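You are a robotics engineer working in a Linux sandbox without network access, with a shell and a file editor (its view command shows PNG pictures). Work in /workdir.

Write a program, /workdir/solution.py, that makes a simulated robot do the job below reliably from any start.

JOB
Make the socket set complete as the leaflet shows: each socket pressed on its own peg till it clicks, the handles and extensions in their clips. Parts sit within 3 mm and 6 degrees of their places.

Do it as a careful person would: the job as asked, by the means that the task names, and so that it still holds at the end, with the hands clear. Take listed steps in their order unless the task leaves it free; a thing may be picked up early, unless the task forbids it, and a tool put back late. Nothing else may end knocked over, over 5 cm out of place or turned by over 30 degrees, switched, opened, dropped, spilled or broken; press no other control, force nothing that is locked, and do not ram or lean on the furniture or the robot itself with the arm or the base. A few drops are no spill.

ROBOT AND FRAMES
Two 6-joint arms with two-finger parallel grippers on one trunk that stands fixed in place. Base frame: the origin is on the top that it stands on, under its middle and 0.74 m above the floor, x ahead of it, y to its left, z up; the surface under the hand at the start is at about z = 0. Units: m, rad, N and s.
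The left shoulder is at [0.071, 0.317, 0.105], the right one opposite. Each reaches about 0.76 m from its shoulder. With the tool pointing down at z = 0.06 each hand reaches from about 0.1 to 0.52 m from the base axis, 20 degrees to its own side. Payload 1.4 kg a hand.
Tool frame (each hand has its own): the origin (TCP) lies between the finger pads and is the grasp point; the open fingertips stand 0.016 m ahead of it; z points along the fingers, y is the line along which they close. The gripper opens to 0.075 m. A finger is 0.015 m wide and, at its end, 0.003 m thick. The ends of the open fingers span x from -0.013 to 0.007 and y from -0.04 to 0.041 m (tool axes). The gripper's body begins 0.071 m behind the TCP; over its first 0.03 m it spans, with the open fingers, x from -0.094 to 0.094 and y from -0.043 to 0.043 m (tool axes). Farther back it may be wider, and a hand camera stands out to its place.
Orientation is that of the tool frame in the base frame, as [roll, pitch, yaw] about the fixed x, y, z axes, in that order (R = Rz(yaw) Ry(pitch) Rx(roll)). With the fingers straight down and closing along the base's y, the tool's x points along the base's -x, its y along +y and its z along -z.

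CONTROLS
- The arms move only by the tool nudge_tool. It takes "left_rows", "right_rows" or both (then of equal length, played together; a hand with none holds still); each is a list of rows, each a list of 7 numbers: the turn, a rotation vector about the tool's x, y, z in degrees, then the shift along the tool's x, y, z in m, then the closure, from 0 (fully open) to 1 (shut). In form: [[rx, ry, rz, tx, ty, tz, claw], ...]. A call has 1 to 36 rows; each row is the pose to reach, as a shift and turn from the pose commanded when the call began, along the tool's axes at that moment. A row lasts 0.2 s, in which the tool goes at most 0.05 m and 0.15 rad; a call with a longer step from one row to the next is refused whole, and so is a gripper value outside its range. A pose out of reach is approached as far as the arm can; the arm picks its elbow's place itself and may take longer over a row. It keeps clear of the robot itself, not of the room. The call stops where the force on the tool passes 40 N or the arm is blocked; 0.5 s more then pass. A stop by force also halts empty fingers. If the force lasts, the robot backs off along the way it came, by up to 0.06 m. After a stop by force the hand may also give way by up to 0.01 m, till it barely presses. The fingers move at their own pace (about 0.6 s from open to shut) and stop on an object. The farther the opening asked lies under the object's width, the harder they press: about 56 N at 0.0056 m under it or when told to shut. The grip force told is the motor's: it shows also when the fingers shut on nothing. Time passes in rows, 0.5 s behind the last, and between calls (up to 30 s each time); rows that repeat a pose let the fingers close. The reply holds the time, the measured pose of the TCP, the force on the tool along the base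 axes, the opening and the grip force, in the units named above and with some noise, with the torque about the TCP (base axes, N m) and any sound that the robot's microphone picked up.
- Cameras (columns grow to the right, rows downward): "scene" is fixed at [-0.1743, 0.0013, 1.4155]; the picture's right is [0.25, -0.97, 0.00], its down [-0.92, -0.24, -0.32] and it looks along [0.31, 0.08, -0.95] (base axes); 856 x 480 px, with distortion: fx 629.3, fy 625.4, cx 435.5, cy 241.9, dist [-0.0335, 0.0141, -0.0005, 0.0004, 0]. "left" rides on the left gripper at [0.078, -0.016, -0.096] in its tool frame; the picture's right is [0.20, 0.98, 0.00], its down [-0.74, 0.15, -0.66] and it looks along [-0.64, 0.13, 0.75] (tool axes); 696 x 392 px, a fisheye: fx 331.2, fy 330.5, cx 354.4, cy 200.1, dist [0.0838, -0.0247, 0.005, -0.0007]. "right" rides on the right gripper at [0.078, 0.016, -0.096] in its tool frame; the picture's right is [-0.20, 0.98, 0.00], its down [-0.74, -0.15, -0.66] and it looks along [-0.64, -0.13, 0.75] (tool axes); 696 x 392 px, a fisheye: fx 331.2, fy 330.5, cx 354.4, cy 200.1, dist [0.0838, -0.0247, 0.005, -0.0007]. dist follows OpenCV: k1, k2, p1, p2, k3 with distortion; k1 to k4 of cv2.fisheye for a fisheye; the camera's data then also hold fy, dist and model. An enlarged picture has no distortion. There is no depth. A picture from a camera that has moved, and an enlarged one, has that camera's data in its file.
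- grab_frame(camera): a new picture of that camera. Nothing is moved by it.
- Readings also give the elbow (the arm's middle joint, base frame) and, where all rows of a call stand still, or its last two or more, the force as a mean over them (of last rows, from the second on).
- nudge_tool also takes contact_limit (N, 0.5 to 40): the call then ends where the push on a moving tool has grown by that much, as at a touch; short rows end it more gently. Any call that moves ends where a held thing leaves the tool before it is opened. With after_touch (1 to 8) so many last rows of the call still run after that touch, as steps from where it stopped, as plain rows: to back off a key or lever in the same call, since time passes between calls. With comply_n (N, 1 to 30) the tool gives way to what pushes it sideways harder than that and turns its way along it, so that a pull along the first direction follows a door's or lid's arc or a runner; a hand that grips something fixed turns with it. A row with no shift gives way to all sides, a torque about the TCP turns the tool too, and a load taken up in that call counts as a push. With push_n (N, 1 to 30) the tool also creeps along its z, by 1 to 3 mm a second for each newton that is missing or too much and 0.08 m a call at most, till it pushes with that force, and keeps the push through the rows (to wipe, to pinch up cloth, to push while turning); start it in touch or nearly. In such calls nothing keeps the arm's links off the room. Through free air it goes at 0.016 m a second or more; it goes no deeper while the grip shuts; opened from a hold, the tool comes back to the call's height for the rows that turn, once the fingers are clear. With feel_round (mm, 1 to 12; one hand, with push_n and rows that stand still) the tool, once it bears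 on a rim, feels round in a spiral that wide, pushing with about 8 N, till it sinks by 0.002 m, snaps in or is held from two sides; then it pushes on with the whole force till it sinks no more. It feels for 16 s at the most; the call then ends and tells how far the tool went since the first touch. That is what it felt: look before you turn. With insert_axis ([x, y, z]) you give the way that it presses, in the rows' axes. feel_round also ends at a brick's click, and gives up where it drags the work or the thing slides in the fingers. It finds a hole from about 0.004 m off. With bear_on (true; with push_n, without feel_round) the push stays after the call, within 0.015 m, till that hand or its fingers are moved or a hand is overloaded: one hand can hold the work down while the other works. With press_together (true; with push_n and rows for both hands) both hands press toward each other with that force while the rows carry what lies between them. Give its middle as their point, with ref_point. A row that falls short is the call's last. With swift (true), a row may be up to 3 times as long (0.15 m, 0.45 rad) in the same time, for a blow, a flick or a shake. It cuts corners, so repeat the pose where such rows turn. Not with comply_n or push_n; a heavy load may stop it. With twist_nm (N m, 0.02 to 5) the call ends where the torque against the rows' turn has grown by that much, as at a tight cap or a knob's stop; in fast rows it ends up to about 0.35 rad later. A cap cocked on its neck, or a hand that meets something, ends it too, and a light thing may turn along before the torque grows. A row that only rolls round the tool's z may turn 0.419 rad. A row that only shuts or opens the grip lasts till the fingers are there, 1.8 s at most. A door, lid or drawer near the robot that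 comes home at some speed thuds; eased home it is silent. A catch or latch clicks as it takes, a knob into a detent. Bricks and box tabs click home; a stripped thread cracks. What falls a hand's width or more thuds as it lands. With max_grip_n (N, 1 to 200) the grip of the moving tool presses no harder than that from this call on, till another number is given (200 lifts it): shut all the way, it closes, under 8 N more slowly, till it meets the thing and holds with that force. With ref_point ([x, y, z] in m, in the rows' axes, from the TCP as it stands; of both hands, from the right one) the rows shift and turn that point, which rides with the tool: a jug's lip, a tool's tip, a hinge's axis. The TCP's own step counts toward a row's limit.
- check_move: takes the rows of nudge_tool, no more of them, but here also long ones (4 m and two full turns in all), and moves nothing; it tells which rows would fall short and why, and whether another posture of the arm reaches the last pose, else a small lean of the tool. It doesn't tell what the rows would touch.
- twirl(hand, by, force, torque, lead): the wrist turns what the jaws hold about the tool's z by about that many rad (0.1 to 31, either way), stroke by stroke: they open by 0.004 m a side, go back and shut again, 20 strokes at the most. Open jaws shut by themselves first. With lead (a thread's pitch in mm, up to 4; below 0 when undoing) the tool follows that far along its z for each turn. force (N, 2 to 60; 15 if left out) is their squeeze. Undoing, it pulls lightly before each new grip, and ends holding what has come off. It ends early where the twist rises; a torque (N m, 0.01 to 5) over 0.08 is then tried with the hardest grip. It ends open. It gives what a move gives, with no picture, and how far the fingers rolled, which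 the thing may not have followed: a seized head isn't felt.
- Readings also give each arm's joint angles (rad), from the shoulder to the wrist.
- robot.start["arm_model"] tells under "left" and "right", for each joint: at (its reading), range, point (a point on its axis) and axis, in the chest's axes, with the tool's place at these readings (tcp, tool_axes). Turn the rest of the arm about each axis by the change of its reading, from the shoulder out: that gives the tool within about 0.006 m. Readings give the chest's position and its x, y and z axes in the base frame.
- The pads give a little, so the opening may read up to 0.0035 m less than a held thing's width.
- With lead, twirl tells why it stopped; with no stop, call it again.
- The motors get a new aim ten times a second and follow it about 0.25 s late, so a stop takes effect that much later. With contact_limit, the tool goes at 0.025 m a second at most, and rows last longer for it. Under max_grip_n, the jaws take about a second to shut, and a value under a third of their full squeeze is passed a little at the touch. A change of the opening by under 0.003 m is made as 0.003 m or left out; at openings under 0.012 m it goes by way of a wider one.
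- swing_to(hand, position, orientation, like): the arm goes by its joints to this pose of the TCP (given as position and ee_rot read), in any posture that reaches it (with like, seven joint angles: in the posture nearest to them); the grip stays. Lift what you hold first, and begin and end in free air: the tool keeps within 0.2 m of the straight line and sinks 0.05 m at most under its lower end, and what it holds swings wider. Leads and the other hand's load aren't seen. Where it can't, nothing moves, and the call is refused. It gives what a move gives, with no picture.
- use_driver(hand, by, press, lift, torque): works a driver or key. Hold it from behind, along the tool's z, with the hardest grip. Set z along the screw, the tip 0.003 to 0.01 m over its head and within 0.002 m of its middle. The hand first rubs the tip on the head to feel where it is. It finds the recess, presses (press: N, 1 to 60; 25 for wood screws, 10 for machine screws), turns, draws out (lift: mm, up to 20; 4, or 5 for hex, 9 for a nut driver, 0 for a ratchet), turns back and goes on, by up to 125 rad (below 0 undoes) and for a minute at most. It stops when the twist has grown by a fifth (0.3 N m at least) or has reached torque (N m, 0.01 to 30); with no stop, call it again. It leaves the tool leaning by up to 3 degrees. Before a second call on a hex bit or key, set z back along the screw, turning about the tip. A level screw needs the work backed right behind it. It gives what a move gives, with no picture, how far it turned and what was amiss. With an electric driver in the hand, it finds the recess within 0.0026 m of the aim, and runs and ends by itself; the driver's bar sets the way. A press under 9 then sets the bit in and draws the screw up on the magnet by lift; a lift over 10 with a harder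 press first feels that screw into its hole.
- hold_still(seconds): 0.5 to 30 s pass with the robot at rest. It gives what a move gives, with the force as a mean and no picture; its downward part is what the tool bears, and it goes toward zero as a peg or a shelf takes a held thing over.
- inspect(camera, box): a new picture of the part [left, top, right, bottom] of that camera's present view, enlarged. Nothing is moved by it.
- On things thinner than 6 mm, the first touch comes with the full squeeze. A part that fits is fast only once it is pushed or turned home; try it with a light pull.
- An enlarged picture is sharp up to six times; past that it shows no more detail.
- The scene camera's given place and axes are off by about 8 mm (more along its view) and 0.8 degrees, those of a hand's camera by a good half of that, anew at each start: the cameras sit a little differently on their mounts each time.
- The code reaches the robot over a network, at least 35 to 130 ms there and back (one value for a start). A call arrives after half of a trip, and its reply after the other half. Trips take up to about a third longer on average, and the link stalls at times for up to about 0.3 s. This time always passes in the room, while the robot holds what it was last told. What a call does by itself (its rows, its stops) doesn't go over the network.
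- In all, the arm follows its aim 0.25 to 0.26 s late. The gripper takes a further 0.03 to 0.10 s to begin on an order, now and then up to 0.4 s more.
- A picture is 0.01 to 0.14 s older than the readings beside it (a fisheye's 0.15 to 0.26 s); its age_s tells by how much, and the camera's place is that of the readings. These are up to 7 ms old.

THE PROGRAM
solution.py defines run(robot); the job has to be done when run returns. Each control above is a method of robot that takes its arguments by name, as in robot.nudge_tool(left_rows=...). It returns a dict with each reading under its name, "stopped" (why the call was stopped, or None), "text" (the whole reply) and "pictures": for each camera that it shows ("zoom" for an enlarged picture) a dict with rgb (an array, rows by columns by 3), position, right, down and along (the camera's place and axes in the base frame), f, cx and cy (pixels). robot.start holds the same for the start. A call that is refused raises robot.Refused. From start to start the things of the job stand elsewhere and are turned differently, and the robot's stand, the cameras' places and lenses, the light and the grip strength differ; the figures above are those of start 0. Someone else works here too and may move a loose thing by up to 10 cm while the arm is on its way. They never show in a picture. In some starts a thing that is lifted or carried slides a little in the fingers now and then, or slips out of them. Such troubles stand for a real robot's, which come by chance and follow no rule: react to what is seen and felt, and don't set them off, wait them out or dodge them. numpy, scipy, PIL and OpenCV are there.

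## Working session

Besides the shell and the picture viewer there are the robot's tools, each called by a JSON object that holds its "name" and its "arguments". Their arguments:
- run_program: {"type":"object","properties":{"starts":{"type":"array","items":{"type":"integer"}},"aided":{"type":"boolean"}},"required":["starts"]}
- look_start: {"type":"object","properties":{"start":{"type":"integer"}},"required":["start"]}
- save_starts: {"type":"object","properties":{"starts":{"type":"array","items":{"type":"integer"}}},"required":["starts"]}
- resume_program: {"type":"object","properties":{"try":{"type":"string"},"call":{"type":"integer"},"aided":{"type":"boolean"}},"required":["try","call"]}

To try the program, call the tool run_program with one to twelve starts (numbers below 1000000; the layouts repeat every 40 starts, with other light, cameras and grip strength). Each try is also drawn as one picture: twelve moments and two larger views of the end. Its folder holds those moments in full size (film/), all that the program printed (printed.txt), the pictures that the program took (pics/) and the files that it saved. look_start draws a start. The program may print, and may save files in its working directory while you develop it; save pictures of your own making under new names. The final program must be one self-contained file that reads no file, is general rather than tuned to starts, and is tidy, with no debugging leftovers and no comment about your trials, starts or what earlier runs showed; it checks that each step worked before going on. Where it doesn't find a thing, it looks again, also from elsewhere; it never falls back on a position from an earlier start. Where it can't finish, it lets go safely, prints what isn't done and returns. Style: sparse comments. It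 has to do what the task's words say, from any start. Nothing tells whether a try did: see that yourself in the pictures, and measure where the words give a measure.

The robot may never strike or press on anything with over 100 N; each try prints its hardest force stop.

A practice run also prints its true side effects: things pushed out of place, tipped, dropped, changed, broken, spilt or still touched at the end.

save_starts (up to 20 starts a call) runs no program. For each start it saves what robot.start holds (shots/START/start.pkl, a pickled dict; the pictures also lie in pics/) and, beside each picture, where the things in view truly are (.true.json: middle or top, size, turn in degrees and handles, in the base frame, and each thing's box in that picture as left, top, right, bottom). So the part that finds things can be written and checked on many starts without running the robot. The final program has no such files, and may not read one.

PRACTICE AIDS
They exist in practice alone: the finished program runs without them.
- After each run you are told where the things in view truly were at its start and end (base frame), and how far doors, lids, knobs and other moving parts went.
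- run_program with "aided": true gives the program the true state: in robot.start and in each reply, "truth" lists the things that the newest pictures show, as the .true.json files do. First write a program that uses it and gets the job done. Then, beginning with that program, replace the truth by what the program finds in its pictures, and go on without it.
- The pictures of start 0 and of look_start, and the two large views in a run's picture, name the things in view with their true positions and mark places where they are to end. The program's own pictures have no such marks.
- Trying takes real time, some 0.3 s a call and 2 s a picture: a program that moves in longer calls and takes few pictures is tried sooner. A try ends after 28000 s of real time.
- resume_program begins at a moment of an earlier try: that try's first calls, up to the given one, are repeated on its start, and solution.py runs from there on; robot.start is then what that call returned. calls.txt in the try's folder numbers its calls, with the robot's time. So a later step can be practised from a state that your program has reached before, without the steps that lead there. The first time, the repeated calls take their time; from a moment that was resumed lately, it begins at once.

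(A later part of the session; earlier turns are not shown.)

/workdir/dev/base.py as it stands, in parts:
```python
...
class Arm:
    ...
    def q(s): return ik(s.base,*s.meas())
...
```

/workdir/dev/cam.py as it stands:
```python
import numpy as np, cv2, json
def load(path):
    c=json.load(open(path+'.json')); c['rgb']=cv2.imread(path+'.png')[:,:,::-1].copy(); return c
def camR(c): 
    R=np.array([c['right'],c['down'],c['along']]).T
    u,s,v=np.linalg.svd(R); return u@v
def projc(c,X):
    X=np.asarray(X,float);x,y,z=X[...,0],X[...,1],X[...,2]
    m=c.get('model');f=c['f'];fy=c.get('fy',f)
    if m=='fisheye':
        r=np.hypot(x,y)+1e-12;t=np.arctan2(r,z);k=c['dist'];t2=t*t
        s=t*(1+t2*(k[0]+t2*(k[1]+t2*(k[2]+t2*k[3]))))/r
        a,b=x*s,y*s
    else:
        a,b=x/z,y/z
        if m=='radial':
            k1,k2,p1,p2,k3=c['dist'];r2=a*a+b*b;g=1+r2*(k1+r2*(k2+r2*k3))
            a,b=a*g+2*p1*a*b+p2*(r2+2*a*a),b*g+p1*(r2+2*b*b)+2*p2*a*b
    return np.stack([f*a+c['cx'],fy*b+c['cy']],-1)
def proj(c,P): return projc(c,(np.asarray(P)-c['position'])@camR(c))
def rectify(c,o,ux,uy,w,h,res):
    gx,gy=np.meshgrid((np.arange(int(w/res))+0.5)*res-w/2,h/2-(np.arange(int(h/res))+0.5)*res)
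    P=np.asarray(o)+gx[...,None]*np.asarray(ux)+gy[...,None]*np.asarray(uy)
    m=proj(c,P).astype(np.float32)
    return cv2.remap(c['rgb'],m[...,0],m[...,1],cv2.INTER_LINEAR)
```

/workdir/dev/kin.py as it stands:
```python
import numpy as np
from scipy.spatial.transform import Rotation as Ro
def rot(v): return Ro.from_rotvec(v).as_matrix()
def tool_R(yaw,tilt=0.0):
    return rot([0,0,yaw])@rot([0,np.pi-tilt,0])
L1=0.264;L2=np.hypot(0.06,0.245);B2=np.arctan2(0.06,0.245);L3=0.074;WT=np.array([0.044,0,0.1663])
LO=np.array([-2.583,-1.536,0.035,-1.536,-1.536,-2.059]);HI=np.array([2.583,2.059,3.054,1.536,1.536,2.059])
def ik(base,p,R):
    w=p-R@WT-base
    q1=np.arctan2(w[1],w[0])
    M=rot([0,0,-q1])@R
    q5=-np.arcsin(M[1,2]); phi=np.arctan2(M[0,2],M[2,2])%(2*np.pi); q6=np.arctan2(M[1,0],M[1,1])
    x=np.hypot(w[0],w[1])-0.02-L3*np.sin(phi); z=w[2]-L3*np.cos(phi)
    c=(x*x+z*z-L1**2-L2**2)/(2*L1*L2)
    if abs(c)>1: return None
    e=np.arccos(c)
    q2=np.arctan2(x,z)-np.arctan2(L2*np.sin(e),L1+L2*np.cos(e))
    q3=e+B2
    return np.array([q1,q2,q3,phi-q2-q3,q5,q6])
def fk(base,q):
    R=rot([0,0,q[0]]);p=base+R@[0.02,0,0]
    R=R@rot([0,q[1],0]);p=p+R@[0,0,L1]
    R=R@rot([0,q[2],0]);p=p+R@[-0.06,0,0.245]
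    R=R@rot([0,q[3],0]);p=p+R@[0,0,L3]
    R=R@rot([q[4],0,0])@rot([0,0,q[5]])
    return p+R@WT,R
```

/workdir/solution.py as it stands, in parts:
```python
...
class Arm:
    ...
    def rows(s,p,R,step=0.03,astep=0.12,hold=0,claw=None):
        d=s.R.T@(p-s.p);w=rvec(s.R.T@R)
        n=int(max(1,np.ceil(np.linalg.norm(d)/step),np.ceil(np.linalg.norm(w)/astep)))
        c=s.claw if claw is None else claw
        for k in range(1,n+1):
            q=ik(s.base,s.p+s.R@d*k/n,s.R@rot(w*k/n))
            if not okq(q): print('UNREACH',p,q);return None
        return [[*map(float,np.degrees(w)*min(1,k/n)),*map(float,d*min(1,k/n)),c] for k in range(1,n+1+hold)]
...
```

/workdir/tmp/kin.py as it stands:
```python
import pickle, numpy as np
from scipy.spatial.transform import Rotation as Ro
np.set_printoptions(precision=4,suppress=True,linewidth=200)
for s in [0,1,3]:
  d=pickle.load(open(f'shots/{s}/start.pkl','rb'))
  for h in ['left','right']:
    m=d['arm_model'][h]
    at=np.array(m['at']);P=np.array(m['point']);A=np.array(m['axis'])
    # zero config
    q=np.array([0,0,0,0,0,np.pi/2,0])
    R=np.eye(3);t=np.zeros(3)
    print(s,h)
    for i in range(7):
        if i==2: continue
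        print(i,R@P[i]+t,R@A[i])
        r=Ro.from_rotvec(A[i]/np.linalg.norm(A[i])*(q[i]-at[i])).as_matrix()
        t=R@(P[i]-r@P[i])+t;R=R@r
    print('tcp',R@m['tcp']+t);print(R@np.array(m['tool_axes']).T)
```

```bash
cd /workdir; cat > dev/track.py <<'E'
import numpy as np, cv2
from cam import *
from kin import rot
COL=dict(red=(190,45,40),orange=(215,120,40),yellow=(210,180,60),green=(55,140,70),teal=(55,160,155),blue=(45,90,175),purple=(115,70,155),pink=(205,130,155),brown=(115,72,45),white=(205,208,205),black=(28,28,28),grey=(115,122,128))
PLATE=np.array((62,65,66.));STEEL=np.array((165,172,178.))
ZP=0.010
RINGS=[('red',-150.6,78,44),('orange',-96.7,78,42),('yellow',-46,78,38),('green',.5,78,34),('teal',43.8,78,31),('blue',83.8,78,27.5),('purple',120.4,78,25),('pink',154.6,78,22)]+[(c,(i-3.5)*43.36,14,d) for i,(c,d) in enumerate([('brown',22),('white',22),('black',22),('grey',22),('red',30),('yellow',27.5),('green',25),('blue',22)])]
def holder_edges():
    P=[];N=[];D=[];G=[]
    def add(p,n,d,g):
        P.append(np.c_[p*1e-3,np.full(len(p),ZP)]);N.append(np.c_[n,np.zeros(len(p))]);D.append(np.tile(d,(len(p),1)));G.append(np.full(len(p),g))
    for i,(c,u,v,d) in enumerate(RINGS):
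        a=np.linspace(0,2*np.pi,int(d*1.3),endpoint=False);n=np.c_[np.cos(a),np.sin(a)]
        add([u,v]+n*(d/2+2.5),n,PLATE-COL[c],2*i);add([u,v]+n*(d/2-0.5),-n,PLATE-COL[c],2*i+1)
    g=32
    for u0,u1,v,w,c in [(-170,-73,-38,25,COL['red']),(-72,24,-38,14.6,STEEL),(79,169,-38,14.6,STEEL),(-168,-8,-84,14.6,STEEL),(8,88,-84,25,COL['yellow']),(89,168,-84,14.6,STEEL)]:
        u=np.arange(u0+2,u1-1,3.)
        for s in(-1,1):
            add(np.c_[u,u*0+v+s*w/2],np.tile([0,s],(len(u),1)),PLATE-c,g);g+=1
    a=np.radians(np.r_[30:151:8,210:331:8]);n=np.c_[np.cos(a),np.sin(a)];add([41.8,-38]+n*18.2,n,PLATE-STEEL,g);g+=1
    v=np.arange(-6,7,2.)
    add(np.c_[v*0-72.5,v-38],np.tile([1,0],(len(v),1)),STEEL-COL['red'],g);g+=1
    add(np.c_[v*0+88.3,v-84],np.tile([1,0],(len(v),1)),STEEL-COL['yellow'],g)
    return map(np.concatenate,(P,N,D,G))
HP,HN,HD,HG=holder_edges()
def template(res):
    w,h=int(0.37/res),int(0.224/res)
    u,v=np.meshgrid(((np.arange(w)+.5)*res-.185)*1e3,(.112-(np.arange(h)+.5)*res)*1e3)
    im=np.tile(PLATE,(h,w,1))
    for c,a,b,d in RINGS:
        r=np.hypot(u-a,v-b);im[(abs(r-d/2-1)<1.6)|(r<6)]=COL[c]
    for u0,u1,vv,ww,c in [(-170,-73,-38,25,COL['red']),(-73,24,-38,14.6,STEEL),(79,169,-38,14.6,STEEL),(-168,-8,-84,14.6,STEEL),(8,88,-84,25,COL['yellow']),(88,168,-84,14.6,STEEL)]:
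        im[(u>u0)&(u<u1)&(abs(v-vv)<ww/2)]=c
    im[np.hypot(u-41.8,v+38)<18.2]=STEEL
    im[(abs(u)>182)|(abs(v)>109)]=(35,65,115)
    return im.astype(np.float32)
def band(im,s):
    im=im.astype(np.float32)
    im=cv2.GaussianBlur(im,(0,0),s)-cv2.GaussianBlur(im,(0,0),s*4)
    return im@np.array([[.5,.8,.5],[.5,-.8,.5],[.5,0,-1]],np.float32)
def coarse(c,R,t,span=0.06,yaws=np.arange(-10,11,2.5)):
    # R,t: holder -> camera
    res=0.002;T=band(cv2.resize(template(res/2),None,fx=.5,fy=.5,interpolation=cv2.INTER_AREA),1.2);best=(-1,)
    h,w=T.shape[:2];m=int(span/res)
    gx,gy=np.meshgrid((np.arange(-m,w+m)+.5)*res-.185,.112-(np.arange(-m,h+m)+.5)*res)
    src=cv2.GaussianBlur(c['rgb'],(0,0),1.0)
    for y in yaws:
        Ry=R@rot([0,0,np.radians(y)])
        X=np.stack([gx,gy,gx*0+ZP],-1)@Ry.T+t
        mm=projc(c,X).astype(np.float32)
        ok=(mm[...,0]>0)&(mm[...,1]>0)&(mm[...,0]<src.shape[1]-1)&(mm[...,1]<src.shape[0]-1)&(X[...,2]>0)
        im=band(cv2.remap(src,mm[...,0],mm[...,1],cv2.INTER_LINEAR,borderMode=cv2.BORDER_REPLICATE),1.2)*ok[...,None]
        im=im/(np.linalg.norm(im,axis=2,keepdims=True)+15)
        s=cv2.matchTemplate(im,T/(np.linalg.norm(T,axis=2,keepdims=True)+15),cv2.TM_CCORR)
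        _,v,_,l=cv2.minMaxLoc(s)
        if v>best[0]: best=(v,Ry,t+Ry@[(l[0]-m)*res,-(l[1]-m)*res,0])
    return best
def match(c,img,R,t,P,N,D,rng):
    X=P@R.T+t;x=projc(c,X)
    T=np.cross([0,0,1.],N)
    tx=projc(c,X+1e-4*T@R.T)-x;nx=projc(c,X+1e-4*N@R.T)-x
    n=np.c_[tx[:,1],-tx[:,0]];n/=np.linalg.norm(n,axis=1,keepdims=True)+1e-12;n*=np.sign((n*nx).sum(1))[:,None]
    s=np.arange(-rng-1,rng+1.01,0.5)
    m=(x[:,None]+n[:,None]*s[:,None]).astype(np.float32)
    pr=cv2.remap(img,m[...,0],m[...,1],cv2.INTER_LINEAR,borderMode=cv2.BORDER_REPLICATE)
    g=pr[:,2:]-pr[:,:-2];d=D/np.linalg.norm(D,axis=1,keepdims=True)
    a=(g*d[:,None]).sum(2);cs=a/(np.linalg.norm(g,axis=2)+1e-6)
    sc=a*np.clip((cs-0.7)/0.2,0,1);s=s[1:-1]
    k=np.argmax((sc*np.exp(-0.5*(s/rng)**2))[:,1:-1],1)+1;i=np.arange(len(k))
    a0,a1,a2=a[i,k-1],a[i,k],a[i,k+1]
    off=s[k]+0.5*np.clip(0.5*(a0-a2)/np.minimum(a0-2*a1+a2,-1e-6),-1,1)
    h,w=img.shape[:2]
    ok=(sc[i,k]>np.maximum(4,0.08*np.linalg.norm(D,axis=1)))&(x[:,0]>3)&(x[:,1]>3)&(x[:,0]<w-4)&(x[:,1]<h-4)&(X[:,2]>0.02)
    return ok,x+n*off[:,None],n
def refine(c,R,t,rngs=(12,8,5,3,2,2)):
    img=cv2.GaussianBlur(c['rgb'].astype(np.float32),(0,0),0.8)
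    for rng in rngs:
        ok,y,n=match(c,img,R,t,HP,HN,HD,rng)
        P,y,n=HP[ok],y[ok],n[ok]
        for it in range(5):
            X=P@R.T+t;x=projc(c,X);r=((y-x)*n).sum(1)
            G=np.stack([((projc(c,X+1e-5*e)-x)*n).sum(1)/1e-5 for e in np.eye(3)],1)
            J=np.c_[np.cross(X,G),G]
            w=1/(1+(r/(rng*0.25))**2)
            H=J.T@(J*w[:,None])+np.diag([100]*3+[1e3]*3)
            d=np.linalg.solve(H,J.T@(w*r));R=rot(d[:3])@R;t=rot(d[:3])@t+d[3:]
    return R,t,dict(n=int((abs(r)<1).sum()),tot=int(ok.sum()),rms=float(np.sqrt(np.mean(r[abs(r)<1]**2))),H=H,idx=np.where(ok)[0],y=y,nn=n,r=r)
E
cat > tmp/t1.py <<'E'
import sys,pickle,time;sys.path.insert(0,'dev')
from track import *
from kin import *
np.set_printoptions(precision=3,suppress=True,linewidth=200)
log,al=pickle.load(open('runs/006_start11/log.pkl','rb'))
Rh=rot([0,0,np.radians(-90)]);th=np.array([0.286,-0.222,0])
out=[];ims=[]
for i,(p,R,r,g) in enumerate(log[:36]):
    c=g['pictures']['right'];Rc=camR(c)
    t0=time.time()
    v,R1,t1=coarse(c,Rc.T@Rh,Rc.T@(th-c['position']))
    R2,t2,info=refine(c,R1,t1)
    Rt=Rh@R2.T;pt=th-Rt@t2
    print(i,round(v),info['n'],info['tot'],round(info['rms'],2),'dp',(pt-c['position'])*1000,'dR',np.degrees(Ro.from_matrix(Rt@Rc.T).as_rotvec()),'sd',np.sqrt(np.diag(np.linalg.inv(info['H'])))*0.3*1000,round(time.time()-t0,2))
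    out.append((r,c,R2,t2,info))
    im=c['rgb'][:,:,::-1].copy()
    for x in projc(c,HP@R2.T+t2):
        if abs(x).max()<2000: cv2.circle(im,(int(x[0]*16),int(x[1]*16)),8,(0,255,0),-1,cv2.LINE_AA,4)
    ims.append(im)
pickle.dump(out,open('tmp/pnp.pkl','wb'))
cv2.imwrite('tmp/a.png',np.vstack([np.hstack(ims[i:i+2]) for i in range(0,6,2)]))
E
python3 tmp/t1.py
```

```text
0 2007 716 742 0.43 dp [ 0.141  3.203 -7.522] dR [-1.487 -0.215  1.535] sd [0.661 0.58  0.399 0.162 0.157 0.057] 0.13
1 1300 735 758 0.44 dp [-6.238  5.453 -1.715] dR [-2.437 -0.877 -1.133] sd [0.793 0.57  0.399 0.17  0.186 0.087] 0.12
2 2114 1172 1235 0.45 dp [-1.483  7.113 -2.068] dR [-1.971 -0.255 -0.01 ] sd [0.489 0.353 0.21  0.09  0.115 0.078] 0.13
3 2478 1056 1121 0.44 dp [-1.913  2.014 -3.663] dR [-2.507 -1.481  0.758] sd [0.437 0.346 0.213 0.082 0.115 0.051] 0.13
4 2822 1156 1312 0.45 dp [-0.783  6.471 -3.388] dR [-2.167  0.492 -1.06 ] sd [0.447 0.292 0.145 0.087 0.122 0.056] 0.13
5 1125 340 342 0.35 dp [-4.934  0.143  0.243] dR [-2.417 -2.494 -0.88 ] sd [1.364 0.755 0.546 0.187 0.261 0.131] 0.12
6 1806 734 792 0.46 dp [ 0.581  3.267 -6.101] dR [-1.259 -0.467  1.233] sd [0.471 0.416 0.313 0.11  0.1   0.051] 0.12
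7 1762 976 1052 0.47 dp [-5.153  2.41  -1.008] dR [-2.609 -0.669 -1.561] sd [0.349 0.315 0.32  0.084 0.091 0.031] 0.13
8 2062 1131 1202 0.47 dp [-1.104  4.096 -4.614] dR [-1.776 -0.55   1.287] sd [0.474 0.251 0.141 0.065 0.104 0.032] 0.12
9 1283 1041 1090 0.46 dp [ 0.396  7.441 -6.494] dR [-1.662 -1.535  0.358] sd [0.737 0.321 0.178 0.087 0.166 0.077] 0.12
10 2173 1010 1060 0.45 dp [-4.39   5.484 -0.541] dR [-2.314 -0.035 -0.615] sd [0.493 0.314 0.209 0.077 0.107 0.04 ] 0.13
11 2413 1090 1184 0.48 dp [-2.418  1.573 -0.559] dR [-2.761 -0.68   0.671] sd [0.335 0.32  0.216 0.071 0.085 0.037] 0.13
12 1488 646 682 0.48 dp [ 0.364  2.432 -6.802] dR [-1.089  0.162  1.11 ] sd [0.46  0.433 0.319 0.1   0.095 0.04 ] 0.12
13 2110 966 1017 0.47 dp [-3.438  3.641 -0.517] dR [-2.45  -0.228 -0.342] sd [0.327 0.317 0.254 0.074 0.071 0.032] 0.13
14 1271 759 813 0.45 dp [-1.97   1.294 -4.853] dR [-2.078 -0.993  1.082] sd [0.57  0.37  0.249 0.087 0.126 0.06 ] 0.13
15 1512 697 734 0.45 dp [-5.99   1.614  0.21 ] dR [-2.7   -1.399 -1.301] sd [0.432 0.402 0.386 0.11  0.096 0.044] 0.12
16 1467 1009 1096 0.48 dp [-2.56  3.75 -3.95] dR [-2.    -0.467  1.025] sd [0.451 0.238 0.158 0.062 0.091 0.034] 0.12
17 1904 754 772 0.42 dp [-6.203  3.521 -1.27 ] dR [-1.979 -2.138 -0.767] sd [0.585 0.554 0.393 0.154 0.142 0.052] 0.12
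18 2707 1034 1137 0.46 dp [ 0.104  2.027 -6.345] dR [-1.53  -0.914  1.048] sd [0.429 0.33  0.272 0.094 0.105 0.087] 0.12
19 1634 952 1006 0.44 dp [-5.862  5.654 -0.19 ] dR [-2.512  0.125 -1.698] sd [0.459 0.341 0.347 0.102 0.109 0.079] 0.13
20 1951 1042 1142 0.46 dp [-4.438  1.46  -0.92 ] dR [-2.101  1.015  0.922] sd [0.401 0.271 0.214 0.071 0.091 0.032] 0.13
21 2479 1089 1142 0.44 dp [-3.599  4.521 -2.482] dR [-1.794 -1.784 -0.22 ] sd [0.411 0.455 0.308 0.127 0.11  0.033] 0.13
22 2351 1218 1269 0.46 dp [-0.49   5.012 -2.808] dR [-2.189  0.019  1.074] sd [0.546 0.304 0.154 0.078 0.134 0.065] 0.13
23 2934 1060 1182 0.48 dp [-1.009  0.322 -6.252] dR [-1.551 -0.498  1.683] sd [0.334 0.213 0.149 0.051 0.072 0.033] 0.13
24 1946 980 1045 0.47 dp [-5.175  3.854 -0.269] dR [-2.593 -1.18  -1.119] sd [0.312 0.362 0.309 0.091 0.079 0.031] 0.13
25 3695 1205 1301 0.46 dp [ 0.192  2.299 -7.57 ] dR [-1.67  -1.423  1.478] sd [0.388 0.247 0.114 0.065 0.092 0.043] 0.13
26 1833 937 988 0.45 dp [-6.372  5.212 -1.069] dR [-2.764 -0.968 -1.131] sd [0.402 0.348 0.283 0.087 0.091 0.027] 0.13
27 1529 729 776 0.46 dp [-2.633 -0.063 -2.743] dR [-2.928 -1.17   0.656] sd [0.482 0.391 0.331 0.097 0.114 0.042] 0.13
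28 2061 930 960 0.42 dp [-5.309  6.586 -3.984] dR [-1.428 -1.994 -0.531] sd [0.425 0.411 0.285 0.104 0.102 0.03 ] 0.13
29 1762 1177 1232 0.45 dp [-1.976  5.551 -1.336] dR [-2.486 -0.023  0.173] sd [0.493 0.333 0.227 0.088 0.115 0.081] 0.13
30 2412 955 1047 0.47 dp [ 0.5    0.602 -7.15 ] dR [-1.491 -0.294  1.382] sd [0.35  0.343 0.238 0.082 0.093 0.05 ] 0.13
31 2370 1031 1153 0.48 dp [ 0.916  3.921 -7.373] dR [-1.372 -1.015 -0.467] sd [0.334 0.227 0.149 0.05  0.067 0.037] 0.13
32 1580 1030 1107 0.48 dp [-0.015  8.431 -5.031] dR [-1.756 -1.064 -1.949] sd [0.477 0.305 0.178 0.091 0.114 0.048] 0.13
33 2189 1061 1174 0.47 dp [-4.3    5.386 -1.253] dR [-2.267  0.049 -1.533] sd [0.41  0.322 0.279 0.093 0.108 0.034] 0.13
34 2771 1198 1274 0.45 dp [ 0.786  4.128 -8.518] dR [-1.223 -2.185  1.369] sd [0.503 0.321 0.175 0.084 0.139 0.067] 0.13
35 1182 615 645 0.44 dp [-7.218  2.531  1.216] dR [-3.174 -0.891 -1.265] sd [0.562 0.532 0.467 0.153 0.134 0.067] 0.13
```

View /workdir/tmp/a.png

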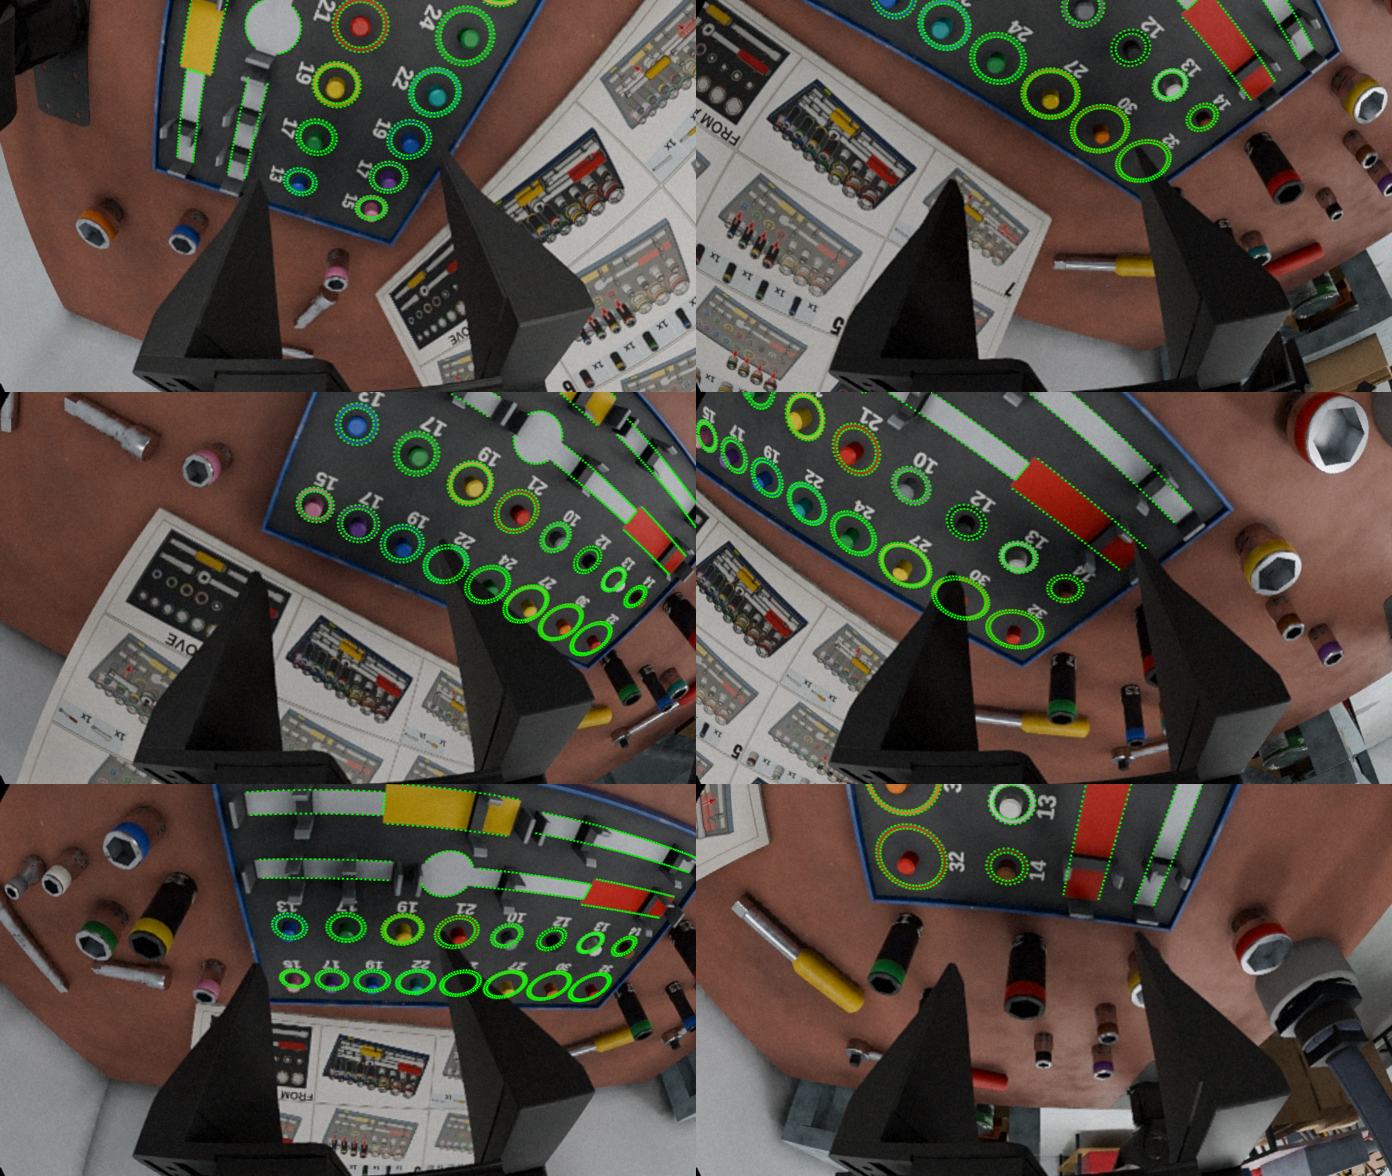

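```bash
cd /workdir; cat > tmp/ba.py <<'E'
import sys,pickle,time;sys.path.insert(0,'dev')
from track import *
from kin import *
from scipy.optimize import least_squares
from scipy.sparse import lil_matrix
np.set_printoptions(precision=2,suppress=True,linewidth=200)
out=pickle.load(open('tmp/pnp.pkl','rb'))
# params: per ring du,dv,dr_out,dr_in ; per other group normal offset ; intrinsics
NG=HG.max()+1
def model(m):
    P=HP.copy()
    ring=HG<32
    P[ring,:2]+=m[:32].reshape(16,2)[HG[ring]//2]*1e-3
    P+=HN*m[32:32+NG][HG][:,None]*1e-3
    return P
nm=32+NG
def res(x,intr):
    P=model(x[:nm]);rs=[]
    for i,(r,c,R,t,info) in enumerate(out):
        d=x[nm+4+6*i:nm+10+6*i]*1e-3
        c=dict(c);
        if intr: c['f']+=x[nm];c['fy']+=x[nm+1];c['cx']+=x[nm+2];c['cy']+=x[nm+3]
        k=abs(info['r'])<1.5
        X=(P[info['idx'][k]]@R.T+t)@rot(d[:3]).T+d[3:]
        rs.append(((info['y'][k]-projc(c,X))*info['nn'][k]).sum(1))
    return np.concatenate(rs+[x[:32]*1.0,x[32:nm]*.1,x[nm:nm+4]*1e-3])
for intr in (0,1):
    x=np.zeros(nm+4+6*len(out))
    for it in range(4):
        r=res(x,intr);J=np.stack([(res(x+e*1e-3,intr)-r)/1e-3 for e in np.eye(len(x))],1)
        w=1/(1+(r/0.4)**2)
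        x-=np.linalg.solve(J.T@(J*w[:,None])+1e-6*np.eye(len(x)),J.T@(w*r))
    r=res(x,intr);print('rms',np.sqrt(np.mean(r**2)),np.median(abs(r)),x[nm:nm+4])
    for i,g in enumerate(RINGS): print(g[0],np.array(g[1:3])+x[2*i:2*i+2],'out d',2*(g[3]/2+2.5+x[32+2*i]),'in d',2*(g[3]/2-.5-x[33+2*i]))
    print(x[64:nm])
E
python3 tmp/ba.py
```

```text
rms 0.30102969789647976 0.15511116932353722 [0. 0. 0. 0.]
red [-150.62   78.16] out d 49.494547667062065 in d 41.80321704691798
orange [-96.73  78.08] out d 46.70968663583369 in d 39.932698032898514
yellow [-46.11  78.01] out d 42.47544012564175 in d 36.14170251376758
green [ 0.47 77.95] out d 38.53589914348047 in d 32.074572585515284
teal [43.71 77.92] out d 35.72709858140448 in d 29.509049050820032
blue [83.72 77.9 ] out d 32.0145461640256 in d 25.45385288719534
purple [120.29  77.87] out d 29.268916388719695 in d 22.83618205146304
pink [154.42  77.82] out d 26.434447385320606 in d 20.28545766653847
brown [-151.9    14.21] out d 27.060282605439205 in d 20.091859371058334
white [-108.45   14.15] out d 26.520723878224597 in d 20.43191161669483
black [-65.14  14.09] out d 25.682651954693593 in d 21.36093291674656
grey [-21.87  14.06] out d 26.45785850496268 in d 20.50473620627293
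red [21.59 14.04] out d 34.588390781608325 in d 28.317723155588556
yellow [64.8  14.01] out d 31.7821698558698 in d 25.803983022250176
green [108.03  13.99] out d 29.188304489021732 in d 23.007016334037665
blue [151.45  14.  ] out d 26.57810624667086 in d 20.262932774789988
[-0.24 -0.14 -0.19  0.06 -0.12 -0.01 -0.23  0.11 -0.42 -0.16 -0.34  0.17 -0.02 -0.36 -0.61]
rms 0.29906758573393494 0.1519718310701728 [ 0.57  0.   -1.62  0.96]
red [-150.58   77.97] out d 49.39607947631387 in d 41.71675494157344
orange [-96.79  77.99] out d 46.653938441534855 in d 39.88282773097696
yellow [-46.2   77.98] out d 42.45682040116026 in d 36.12508674158464
green [ 0.4  77.97] out d 38.53059904711485 in d 32.07180458676892
teal [43.66 77.96] out d 35.73239389785852 in d 29.51516433565486
blue [83.69 77.95] out d 32.02048807769012 in d 25.459750937650302
purple [120.27  77.92] out d 29.261858976724607 in d 22.82894282743736
pink [154.4   77.87] out d 26.443010871488774 in d 20.291628091403602
brown [-151.86   14.12] out d 27.02703715799908 in d 20.06790975601944
white [-108.48   14.1 ] out d 26.499029912917052 in d 20.415432300220527
black [-65.2   14.08] out d 25.679939433268864 in d 21.361062517337583
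grey [-21.92  14.08] out d 26.46538941832172 in d 20.50678064329609
red [21.56 14.07] out d 34.610353143234384 in d 28.335690217334548
yellow [64.81 14.05] out d 31.805312497373713 in d 25.821308660492157
green [108.07  14.03] out d 29.2096456570288 in d 23.02147558443347
blue [151.51  14.02] out d 26.586806576382674 in d 20.270721817440045
[-0.22 -0.18 -0.18  0.06 -0.11 -0.02 -0.21  0.09 -0.35 -0.2  -0.27  0.12 -0.   -0.39 -0.59]
```

```bash
cd /workdir; cat > tmp/kfit.py <<'E'
import sys,pickle,time;sys.path.insert(0,'dev')
from track import *
from kin import *
from scipy.optimize import least_squares
np.set_printoptions(precision=1,suppress=True,linewidth=200)
out=pickle.load(open('tmp/pnp.pkl','rb'))
log,al=pickle.load(open('runs/006_start11/log.pkl','rb'))
base=np.array([0.06,-0.3,0.105])
Rh=rot([0,0,np.radians(-90)]);th=np.array([0.286,-0.222,0])
Q=[];QC=[];M=[];C=[]
for (r,c,R,t,info),l in zip(out,log):
    p=np.array(r['right_position']);Rt=Ro.from_euler('xyz',r['right_ee_rot']).as_matrix()
    Q.append(ik(base,p,Rt));QC.append(ik(base,l[0],l[1]))
    M.append((Rt.T@(c['position']-p),Ro.from_matrix(Rt.T@camR(c)).as_rotvec()))
Q=np.array(Q);QC=np.array(QC);M=np.array(M);print(M.mean(0)*1000,M.std(0)*1000)
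mp=M[:,0].mean(0);mR=rot(M[:,1].mean(0))
def true_q(x):
    o=[]
    for (r,c,R,t,info) in out:
        Rc=rot([0,0,x[2]])@Rh@R.T;pc=th+[x[0],x[1],x[3]]-Rc@t
        Rt=Rc@(mR@rot(x[4:7])).T;pt=pc-Rt@(mp+x[7:10])
        o.append(ik(base,pt,Rt))
    return np.array(o)
dq=true_q(np.zeros(10))-Q
for i in range(len(Q)): print((dq[i]*1000),((Q[i]-QC[i])*1000),np.degrees(Q[i]).round())
pickle.dump((Q,QC,mp,mR),open('tmp/q.pkl','wb'))
E
python3 tmp/kfit.py
```

```text
[[  78.7   16.6  -96.2]
 [-513.9 -631.9 1690.9]] [[0.4 0.4 0.2]
 [2.2 2.4 2.4]]
[ 20.    4.3  11.9 -22.3  26.1  -2.9] [ 11.2  20.3 -14.3  -8.4  14.2 -15.3] [-7.  4. 99. 80. -3. 51.]
[ 28.4 -13.3  30.3 -17.4  49.4  40. ] [ -9.7 -16.   18.9   8.4   1.5  16.3] [ 22.   9.  90.  75.  -4. -29.]
[ 28.9 -10.2  27.4 -20.2  32.4  29.2] [  2.7 -16.2   4.8 -14.3 -12.9   5.9] [ -4.  11.  92.  80.   2. -41.]
[27.3 10.2 10.1 -7.2 48.5 14.8] [ -9.5  -8.9  13.8  13.8   2.9 -17.2] [ 45.   4. 104.  71.  -0.  -6.]
[ 42.5  -3.2  20.  -13.4  47.9  49. ] [  4.8   2.2  -8.5 -11.1  12.3  12.2] [ -7. -24. 123.  70.  -3. -21.]
[ 29.8  -7.2  27.9 -23.7  64.3  37.7] [-11.  -14.7  22.2 -14.7   6.3  13.6] [ 47.   6.  98.  71. -10. -63.]
[ 23.8   6.5   8.1 -17.1  24.7   1.4] [  7.5  13.7 -11.3  -8.1  -8.7 -15.8] [ 10.  -3. 109.  65.   9.  48.]
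[ 36.8 -10.6  25.  -21.6  59.1  51. ] [-10.2  11.9 -12.  -12.8  12.1  17.2] [ 18. -16. 122.  62. -14. -53.]
[ 33.5  -3.1  22.8 -21.8  34.1  11.9] [ 11.7 -17.7  19.8 -11.5  -8.4 -12.6] [  9.  -1. 110.  68.  -1. -12.]
[ 30.5 -10.4  28.2 -37.2  32.6  24.9] [  5.2 -18.7  25.2 -23.7 -10.5   7.7] [  4.  14.  87.  82.   0. -14.]
[23.8 -3.1 21.6 -9.8 35.6 36.5] [ -7.1  21.8 -13.2  12.6  -7.9  20.9] [  9.  10. 101.  73.   2. -42.]
[33.5  1.5 17.3 -8.6 47.9 22.9] [-15.2  15.6  -9.3   9.6   6.5 -16.5] [ 26.  -8. 123.  66.   0. -35.]
[ 21.1   8.4  12.6 -19.1  20.7   2.8] [  8.8  15.4  19.  -11.7  -8.9 -19.3] [ -4. -11. 121.  65.   7.  51.]
[ 26.4  -7.5  24.2 -16.9  43.9  31. ] [ -8.9 -10.7  18.4  -9.1   5.1   7.4] [  5.  -0. 115.  64.  -3. -54.]
[26.6  5.9 11.8 -8.6 40.9  0.7] [-12.7 -18.5  25.1   9.9 -18.2 -27.6] [ 38.   1. 106.  55.   2.   6.]
[ 35.4 -14.1  28.8 -26.7  59.   47.4] [  7.5   8.1  -5.7 -18.8  10.4  21.8] [ 25.  -8. 114.  66. -17. -68.]
[ 35.4   0.   15.7 -11.9  40.4  11.2] [  5.7 -15.1  24.1   6.8 -12.8 -21.6] [ 17.  -3. 112.  58.  -2.  -5.]
[ 28.1 -13.   33.9 -28.5  49.2  39.8] [-10.  -16.9  19.9 -13.7 -14.9  15.9] [ 35.  11.  91.  78.   1. -51.]
[16.1  9.4  1.9 -8.9 33.1 -2.9] [-12.6 -17.9  21.6 -15.1 -17.8 -26.2] [36. 16. 79. 77. 14. 65.]
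[ 27.9 -19.5  34.8 -27.8  49.6  49. ] [  4.7 -10.6  14.7  -7.7  12.1  23. ] [ -5.   2.  99.  72. -15. -64.]
[29.6 -8.8 22.4 -0.3 39.1  9.1] [ -4.   18.6 -18.7  20.9  -9.5 -20.5] [ -1. -14. 123.  59. -13. -43.]
[ 31.3  -9.5  27.4 -28.4  41.   35.7] [ -7.3 -13.7  21.7 -18.7 -15.6   9.2] [ 25.   1. 104.  78.   3. -48.]
[ 30.6  -9.2  26.8 -21.1  37.7  15.1] [  4.9 -16.3  24.1 -15.5   7.3 -14.4] [ -6.   7.  97.  80.   3. -25.]
[ 15.5  16.6  -0.9  -8.   25.8 -11.7] [ -3.1 -15.2  21.2   8.8 -15.2 -19.5] [ 41.   5. 109.  59.  13.  58.]
[ 39.5  -9.2  25.4 -23.   54.8  50.6] [  4.8  17.7 -17.3 -11.6  10.2  21.7] [ 21. -10. 120.  66.  -7. -58.]
[ 21.   14.1   2.9 -16.8  39.4  -0.3] [ -3.5 -17.2  24.5 -14.1  -7.4 -16.9] [ 38.   9. 102.  71.  -2.  31.]
[ 35.3  -3.   20.6 -14.   53.6  46.6] [ 13.1  21.7 -14.   10.7  14.2  27.5] [ 25.   0. 110.  64.  -5. -38.]
[31.4  2.7 16.8 -7.1 55.4  7.1] [  0.4  18.  -16.6  18.5   2.3 -14.8] [ 37.  -6. 115.  54.  -6. -18.]
[ 35.4  -6.1  25.8 -31.7  40.1  44. ] [  7.1 -13.4  19.6 -14.2 -14.7  19.3] [ 32.   5. 104.  72.   0. -40.]
[ 30.  -12.5  28.  -18.   44.4  23.2] [  6.8 -24.2  27.5 -13.4  11.8  -0.1] [ -5.   7.  94.  75.  -3. -41.]
[ 21.4   9.3  13.3 -22.8  28.1  -1.4] [-17.4   3.   -6.7 -12.8 -17.  -31.2] [ 11. -24. 129.  68.   8.  53.]
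[16.1 13.1  2.4 -8.7 33.8 18.9] [ -8.4 -15.5  16.1   8.6 -16.1  14.1] [ 39.   9. 104.  57.  12.  52.]
[ 41.5  -1.5  16.4 -20.4  57.5  53.5] [  3.3   7.6 -11.9 -14.9  11.7  20. ] [ 16. -19. 118.  61.   1.   3.]
[ 40.9 -10.3  23.8 -19.8  52.4  54.2] [  5.3  -2.6 -13.5 -13.   13.4  18.6] [  3. -19. 121.  65. -12. -49.]
[ 23.9   9.9   6.6 -25.4  42.7   4.8] [-10.8 -25.4  33.1 -24.6 -14.2 -25.3] [42. 15. 84. 81. -1. 21.]
[ 34.  -12.3  28.2 -18.8  61.6  45.8] [  6.3  18.7 -13.6   2.   15.   21.3] [ 24.   4.  98.  70. -15. -62.]
```

```bash
cd /workdir; cat > tmp/kfit2.py <<'E'
import sys,pickle,time;sys.path.insert(0,'dev')
from track import *
from kin import *
from scipy.optimize import least_squares
np.set_printoptions(precision=1,suppress=True,linewidth=200)
out=pickle.load(open('tmp/pnp.pkl','rb'))
Q,QC,mp,mR=pickle.load(open('tmp/q.pkl','rb'))
base=np.array([0.06,-0.3,0.105])
Rh=rot([0,0,np.radians(-90)]);th=np.array([0.286,-0.222,0])
Q2=[]
for (r,c,R,t,info) in out:
    Rt=camR(c)@mR.T;Q2.append(ik(base,c['position']-Rt@mp,Rt))
Q2=np.array(Q2);print((Q2-Q).std(0)*1000)
Q=Q2
def frames(q):
    A=[];O=[]
    R=np.eye(3);p=base.copy()
    for ax,d,a in zip([2,1,1,1,0,2],[[.02,0,0],[0,0,L1],[-.06,0,.245],[0,0,L3],[0,0,0],WT],q):
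        A.append(R[:,ax]);O.append(p);R=R@rot(np.eye(3)[ax]*a);p=p+R@d
    return np.array(A),np.array(O),p,R
def grav(q):
    A,O,p,R=frames(q)
    pts=[(1,(O[1]+O[2])/2,1.1),(2,(O[2]+O[3])/2,0.7),(3,O[3],0.45),(4,O[4],0.4),(5,O[4]+R@[0.01,0,0.07],0.7)]
    return np.array([sum(np.cross(c-O[j],[0,0,-9.8*m])@A[j] for k,c,m in pts if k>=j) for j in range(6)])
G=np.array([grav(q) for q in Q]);print(G.mean(0)*10,G.std(0)*10)
def fit(name,feat):
    F=[feat(i) for i in range(len(Q))];n=F[0].shape[1]
    def res(x):
        o=[]
        for i,(r,c,R,t,info) in enumerate(out):
            Rc=rot([0,0,x[2]])@Rh@R.T;pc=th+[x[0],x[1],x[3]]-Rc@t
            pt,Rt=fk(base,Q[i]+F[i]@x[10:])
            o.append(np.r_[(pt+Rt@(mp+x[7:10])-pc)*1000,Ro.from_matrix(Rt@mR@rot(x[4:7])@Rc.T).as_rotvec()*1000/4])
        return np.r_[np.ravel(o),x[:4]/[.001,.001,.008,.005]*.3,x[4:7]/.008*.3,x[7:10]/.004*.3,x[10:]/.03*.3]
    s=least_squares(res,np.zeros(10+n));r=s.fun[:6*len(Q)].reshape(-1,6)
    print(name,'res mm',r.std(0)[:3].round(2).tolist(),'mrad',r.std(0)[3:]*4);print('   ',s.x[:4]*1000,s.x[4:10]*1000);print(s.x[10:].reshape(-1,6)*1000)
    return s,r
I=np.eye(6)
fit('off',lambda i:I)
fit('off+g',lambda i:np.c_[I,np.diag(G[i])])
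fit('off+g+b',lambda i:np.c_[I,np.diag(G[i]),np.diag(np.tanh((Q[i]-QC[i])/0.003))])
fit('off+g+lin',lambda i:np.c_[I,np.diag(G[i]),np.diag((Q[i]-QC[i])/0.015)])
s,r=fit('off+g+b+gain',lambda i:np.c_[I,np.diag(G[i]),np.diag(np.tanh((Q[i]-QC[i])/0.003)),np.diag(Q[i]-Q.mean(0))])
s,r=fit('off+g+b+sincos',lambda i:np.c_[I,np.diag(G[i]),np.diag(np.tanh((Q[i]-QC[i])/0.003)),np.diag(np.sin(Q[i])),np.diag(np.cos(Q[i]))])
print(r)
E
python3 tmp/kfit2.py
```

```text
[1.6 1.2 1.4 1.7 1.3 2.9]
[ 0.  46.9 47.4  0.7 -0.  -0. ] [ 0.  12.7  1.5  1.4  0.5  0. ]
off res mm [1.08, 1.57, 1.17] mrad [ 8.   7.8 18.9]
    [-0.2 -0.6  6.4  3.3] [ 9.8 -1.5 -2.7 -2.8  2.8 -4.2]
[[ 16.4 -14.   31.6 -24.8  37.9   6.7]]
off+g res mm [1.14, 1.51, 1.08] mrad [ 7.4  7.1 18.7]
    [-0.8 -0.8  6.3 -0.7] [ 9.4 -1.3 -2.4 -2.1  2.8  0.1]
[[ 17.4 -18.3  42.  -24.7  38.5   7.6]
 [ -0.    0.5  -2.2  29.5  63.4  82. ]]
off+g+b res mm [0.6, 0.88, 0.82] mrad [5.8 5.5 6.6]
    [-0.2 -0.7  8.6  2.3] [ 7.8 -0.2 -2.  -1.   3.2 -0.3]
[[ 17.1  -4.7  19.3 -11.7  39.3   4.1]
 [ -0.   -0.5  -1.3  16.9  16.3  34.4]
 [  1.    0.1   0.4   6.5   4.7  17.9]]
off+g+lin res mm [0.52, 0.79, 0.77] mrad [6.3 4.8 5.4]
    [-0.5 -0.8  7.9  4. ] [ 9.2 -0.4 -2.1 -0.7  3.4 -1. ]
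[[17.2 -5.8 14.1 -7.3 39.4  5.5]
 [-0.  -0.4 -1.1 11.3 17.8 35.5]
 [ 4.   0.5  0.9  9.   4.8 16.9]]
off+g+b+gain res mm [0.53, 0.82, 0.69] mrad [5.7 4.7 5.8]
    [-0.1 -0.7  8.6  3.7] [-3.8  1.5 -0.6 -1.4  3.4  2.1]
[[  17.    24.3  -11.     7.1   41.4    4.4]
 [  -0.    -5.9    2.3    5.9 -174.8   28.8]
 [   1.1   -0.1    0.6    6.7    3.7   15.7]
 [  -1.    36.7    1.6  -10.8  -96.9   -4.5]]
off+g+b+sincos res mm [0.5, 0.84, 0.66] mrad [5.7 4.6 5.8]
    [-0.2 -0.7  8.3  4.5] [-3.3  1.4 -0.6 -1.4  3.3  2.1]
[[  16.7   45.8   -4.4  -47.6   61.3    4.8]
 [   0.    -5.2    2.8    3.9 -170.3   27.2]
 [   1.1    0.2    0.8    6.9    3.7   15.6]
 [  -0.8   35.1  -13.2   50.1  -94.7   -5.2]
 [   0.9  -25.7    1.3   33.9  -23.    -1.7]]
[[-0.  -0.5 -1.2 -2.6 -0.9  0.7]
 [ 0.6 -0.1 -0.   0.4  1.5  0.6]
 [-0.5  0.5 -0.6 -1.6 -1.  -2. ]
 [ 0.3 -0.3  0.1  2.3  0.4  1.8]
 [ 0.2 -0.4 -1.  -0.9 -1.5  0.3]
 [-0.3 -0.   0.1  2.5  1.5 -1.3]
 [-0.1 -0.7 -0.3 -1.6  0.2  0.4]
 [-0.2  0.5 -0.1 -0.1 -0.1  0.8]
 [ 0.8 -0.4 -0.2 -1.2 -0.7 -0.4]
 [-0.7  0.6  1.1 -1.9  3.1 -3.3]
 [-0.4  0.9 -0.1 -0.3 -0.6  0.2]
 [ 0.3  0.2 -0.5  0.6 -0.1  1.9]
 [-0.4 -0.4 -0.9 -2.3 -0.1  1.6]
 [-1.1  1.5 -0.2 -1.3 -0.9 -2.5]
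 [-0.2  0.7  0.8  0.4  0.6 -1.9]
 [ 0.4 -0.5  0.2  0.   1.1  0.7]
 [-0.1 -0.7  0.3 -1.1  1.5 -0.8]
 [ 0.9  0.6 -0.4  1.6  1.4 -0.1]
 [ 0.6  0.6  0.1  1.5 -0.3  0.9]
 [ 0.4 -0.7  0.5 -1.5  0.5  2.6]
 [ 0.4  1.4 -0.5 -2.  -2.1 -1.9]
 [-1.   0.4  0.4 -0.4  1.1 -2.1]
 [ 0.8 -1.6 -1.1 -1.6 -1.4  1.6]
 [-0.1  0.6  0.2 -0.8  0.4 -1.9]
 [ 0.1 -0.6 -0.2  0.1  0.4  0.6]
 [-0.2  1.   0.2  2.4  0.2 -0.2]
 [ 0.3 -0.9  0.6  0.6  1.5  1. ]
 [-0.1  1.8  0.1  2.4 -0.2 -0.9]
 [ 0.7 -1.1  1.4 -1.3  1.8 -0.3]
 [ 0.3 -0.3 -0.5 -1.2 -0.8 -0.2]
 [ 0.3  0.8 -0.6 -0.6  0.3 -0.6]
 [-0.6  0.9  1.8  0.2  2.2 -0.4]
 [ 0.2 -1.9 -0.4  0.   1.5  3.3]
 [-0.3 -0.6 -0.3 -1.6 -0.6  1.1]
 [-0.9 -0.3  1.3  1.2  2.2 -0.2]
 [-0.2 -0.7 -0.1  1.4  1.1  0.7]]
```

```bash
cd /workdir; cat > dev/base.py <<'E'
import numpy as np, cv2, pickle, time, os
from scipy.spatial.transform import Rotation as Ro
np.set_printoptions(precision=4,suppress=True,linewidth=200)
def rvec(R): return Ro.from_matrix(R).as_rotvec()
def okq(q): return q is not None and (q>LO+0.01).all() and (q<HI-0.01).all()
class Arm:
    def __init__(s,robot,hand):
        s.robot=robot;s.hand=hand;s.r=robot.start
        s.base=np.array([0.06,0.3 if hand=='left' else -0.3,0.105])
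        s.qc=s.q();s.claw=0.0;s.dt=0;s.log=[]
        s.off=np.zeros(6);s.dead=np.array([8,16,17,11,12,17])*1e-3;s.bias=np.array([0,0,4,0,0,0])*1e-3
    def meas(s):
        return np.array(s.r[s.hand+'_position']),Ro.from_euler('xyz',s.r[s.hand+'_ee_rot']).as_matrix()
    def q(s): return ik(s.base,*s.meas())
    def true(s): return fk(s.base,s.q()+s.off)
    def swing(s,p,R):
        s.qc=ik(s.base,p,R)-s.off;p,R=fk(s.base,s.qc)
        s.r=s.robot.swing_to(hand=s.hand,position=list(map(float,p)),orientation=Ro.from_matrix(R).as_euler('xyz').tolist())
        return s.r
    def send(s,qs,claw=None,**kw):
        if claw is not None:s.claw=claw
        p0,R0=fk(s.base,s.qc);rows=[]
        for q in qs:
            p,R=fk(s.base,q);rows.append([*map(float,np.degrees(rvec(R0.T@R))),*map(float,R0.T@(p-p0)),s.claw])
        t=time.time()
        s.r=s.robot.nudge_tool(**{s.hand+'_rows':rows},**kw)
        s.dt=time.time()-t
        s.qc=qs[-1];s.log.append((np.array(qs),s.r))
        extra=[l for l in s.r['text'].split('\n') if not l.startswith(('time','left','right','chest'))]
        if extra: print('   TEXT',extra)
        return s.r
    def go(s,p,R,step=0.025,astep=0.09,hold=0,**kw):
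        p=np.array(p,float);p0,R0=s.true();d=p-p0;w=rvec(R0.T@R)
        n=int(max(1,np.ceil(np.linalg.norm(d)/step),np.ceil(np.linalg.norm(w)/astep)))
        prev=s.q();qs=[]
        fr=np.r_[np.arange(1,n)/n,1-0.3/n,1] if n>1 else [1]
        for k in fr:
            q=ik(s.base,p0+d*k,R0@rot(w*k))
            assert okq(q),(p,q)
            q=q-s.off
            qs.append(q-s.bias+s.dead*np.clip((q-prev)/0.002,-1,1));prev=q
        s.want=p,R
        return s.send(qs+qs[-1:]*hold,**kw)
    def show(s,tag=''):
        p,R=s.true()
        print(tag,'t',s.r['time'],'p',p,'err',((p-s.want[0])*1000).round(1),np.degrees(rvec(R@s.want[1].T)).round(1),'dq',((s.q()-s.qc)*1000).round(0),'F',s.r[s.hand+'_ft_force'],'w',s.r[s.hand+'_gripper_width'],s.r[s.hand+'_grasp_force'],'stop',s.r['stopped'])
E
cat > dev/exp3.py <<'E'
def run(robot):
    a=Arm(robot,'right');a.off=np.array([25,-14,31,-24,38,6])*1e-3
    pics=[]
    def snap(tag,zoom=True):
        r=robot.grab_frame(camera='right');pics.append((tag,a.r,r))
        if zoom: pics.append((tag,a.r,robot.inspect(camera='right',box=[270,70,440,240])))
    def truth(n):
        t=[t for t in robot.grab_frame(camera='scene')['truth'] if t['name'].startswith(n)]
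        print('   TRUTH',t);return t
    a.swing(np.array([0.30,-0.36,0.12]),tool_R(-0.3,0.15))
    for name,src,peg,yaw0,yaw1 in [('blue',(0.213,-0.467),(83.7,78),-0.8,0.0),('orange',(0.112,-0.496),(-96.7,78),-1.3,0.3)]:
        R=tool_R(yaw0,0.15)
        a.go([*src,0.10],R,claw=0.0);a.show('above');snap('above')
        a.go([*src,0.06],R,step=0.01);a.show('near');snap('near')
        a.go([*src,0.032],R,step=0.01);a.show('down');snap('down')
        a.send([a.qc]*4,claw=1.0);a.show('grip');snap('grip')
        a.go([*src,0.11],R);a.show('up');snap('up')
        R=tool_R(yaw1,0.15);dst=np.array([0.286+peg[1]*1e-3,-0.222-peg[0]*1e-3])
        a.go([*dst,0.11],R);a.show('over');snap('over')
        a.go([*dst,0.068],R,step=0.01);a.show('low')
        a.go([*dst,0.066],R,step=0.01);a.show('low');snap('low');truth(name)
        ax=R.T@[0,0,-1]
        a.send([a.qc]*4,push_n=20,feel_round=5,insert_axis=ax.tolist());a.show('feel');print(a.r['text']);snap('pushed');truth(name)
        a.send([a.qc]*4,claw=0.5 if name=='blue' else 0.2);a.show('open');truth(name)
        a.qc=a.q()
        a.go([*dst,0.11],R);a.show('up');snap('after');truth(name)
        a.swing(np.array([0.30,-0.36,0.12]),tool_R(-0.3,0.15))
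    pickle.dump((pics,a.log),open('log.pkl','wb'))
E
cat dev/kin.py dev/base.py dev/exp3.py > solution.py
```

```text
(no output)
```

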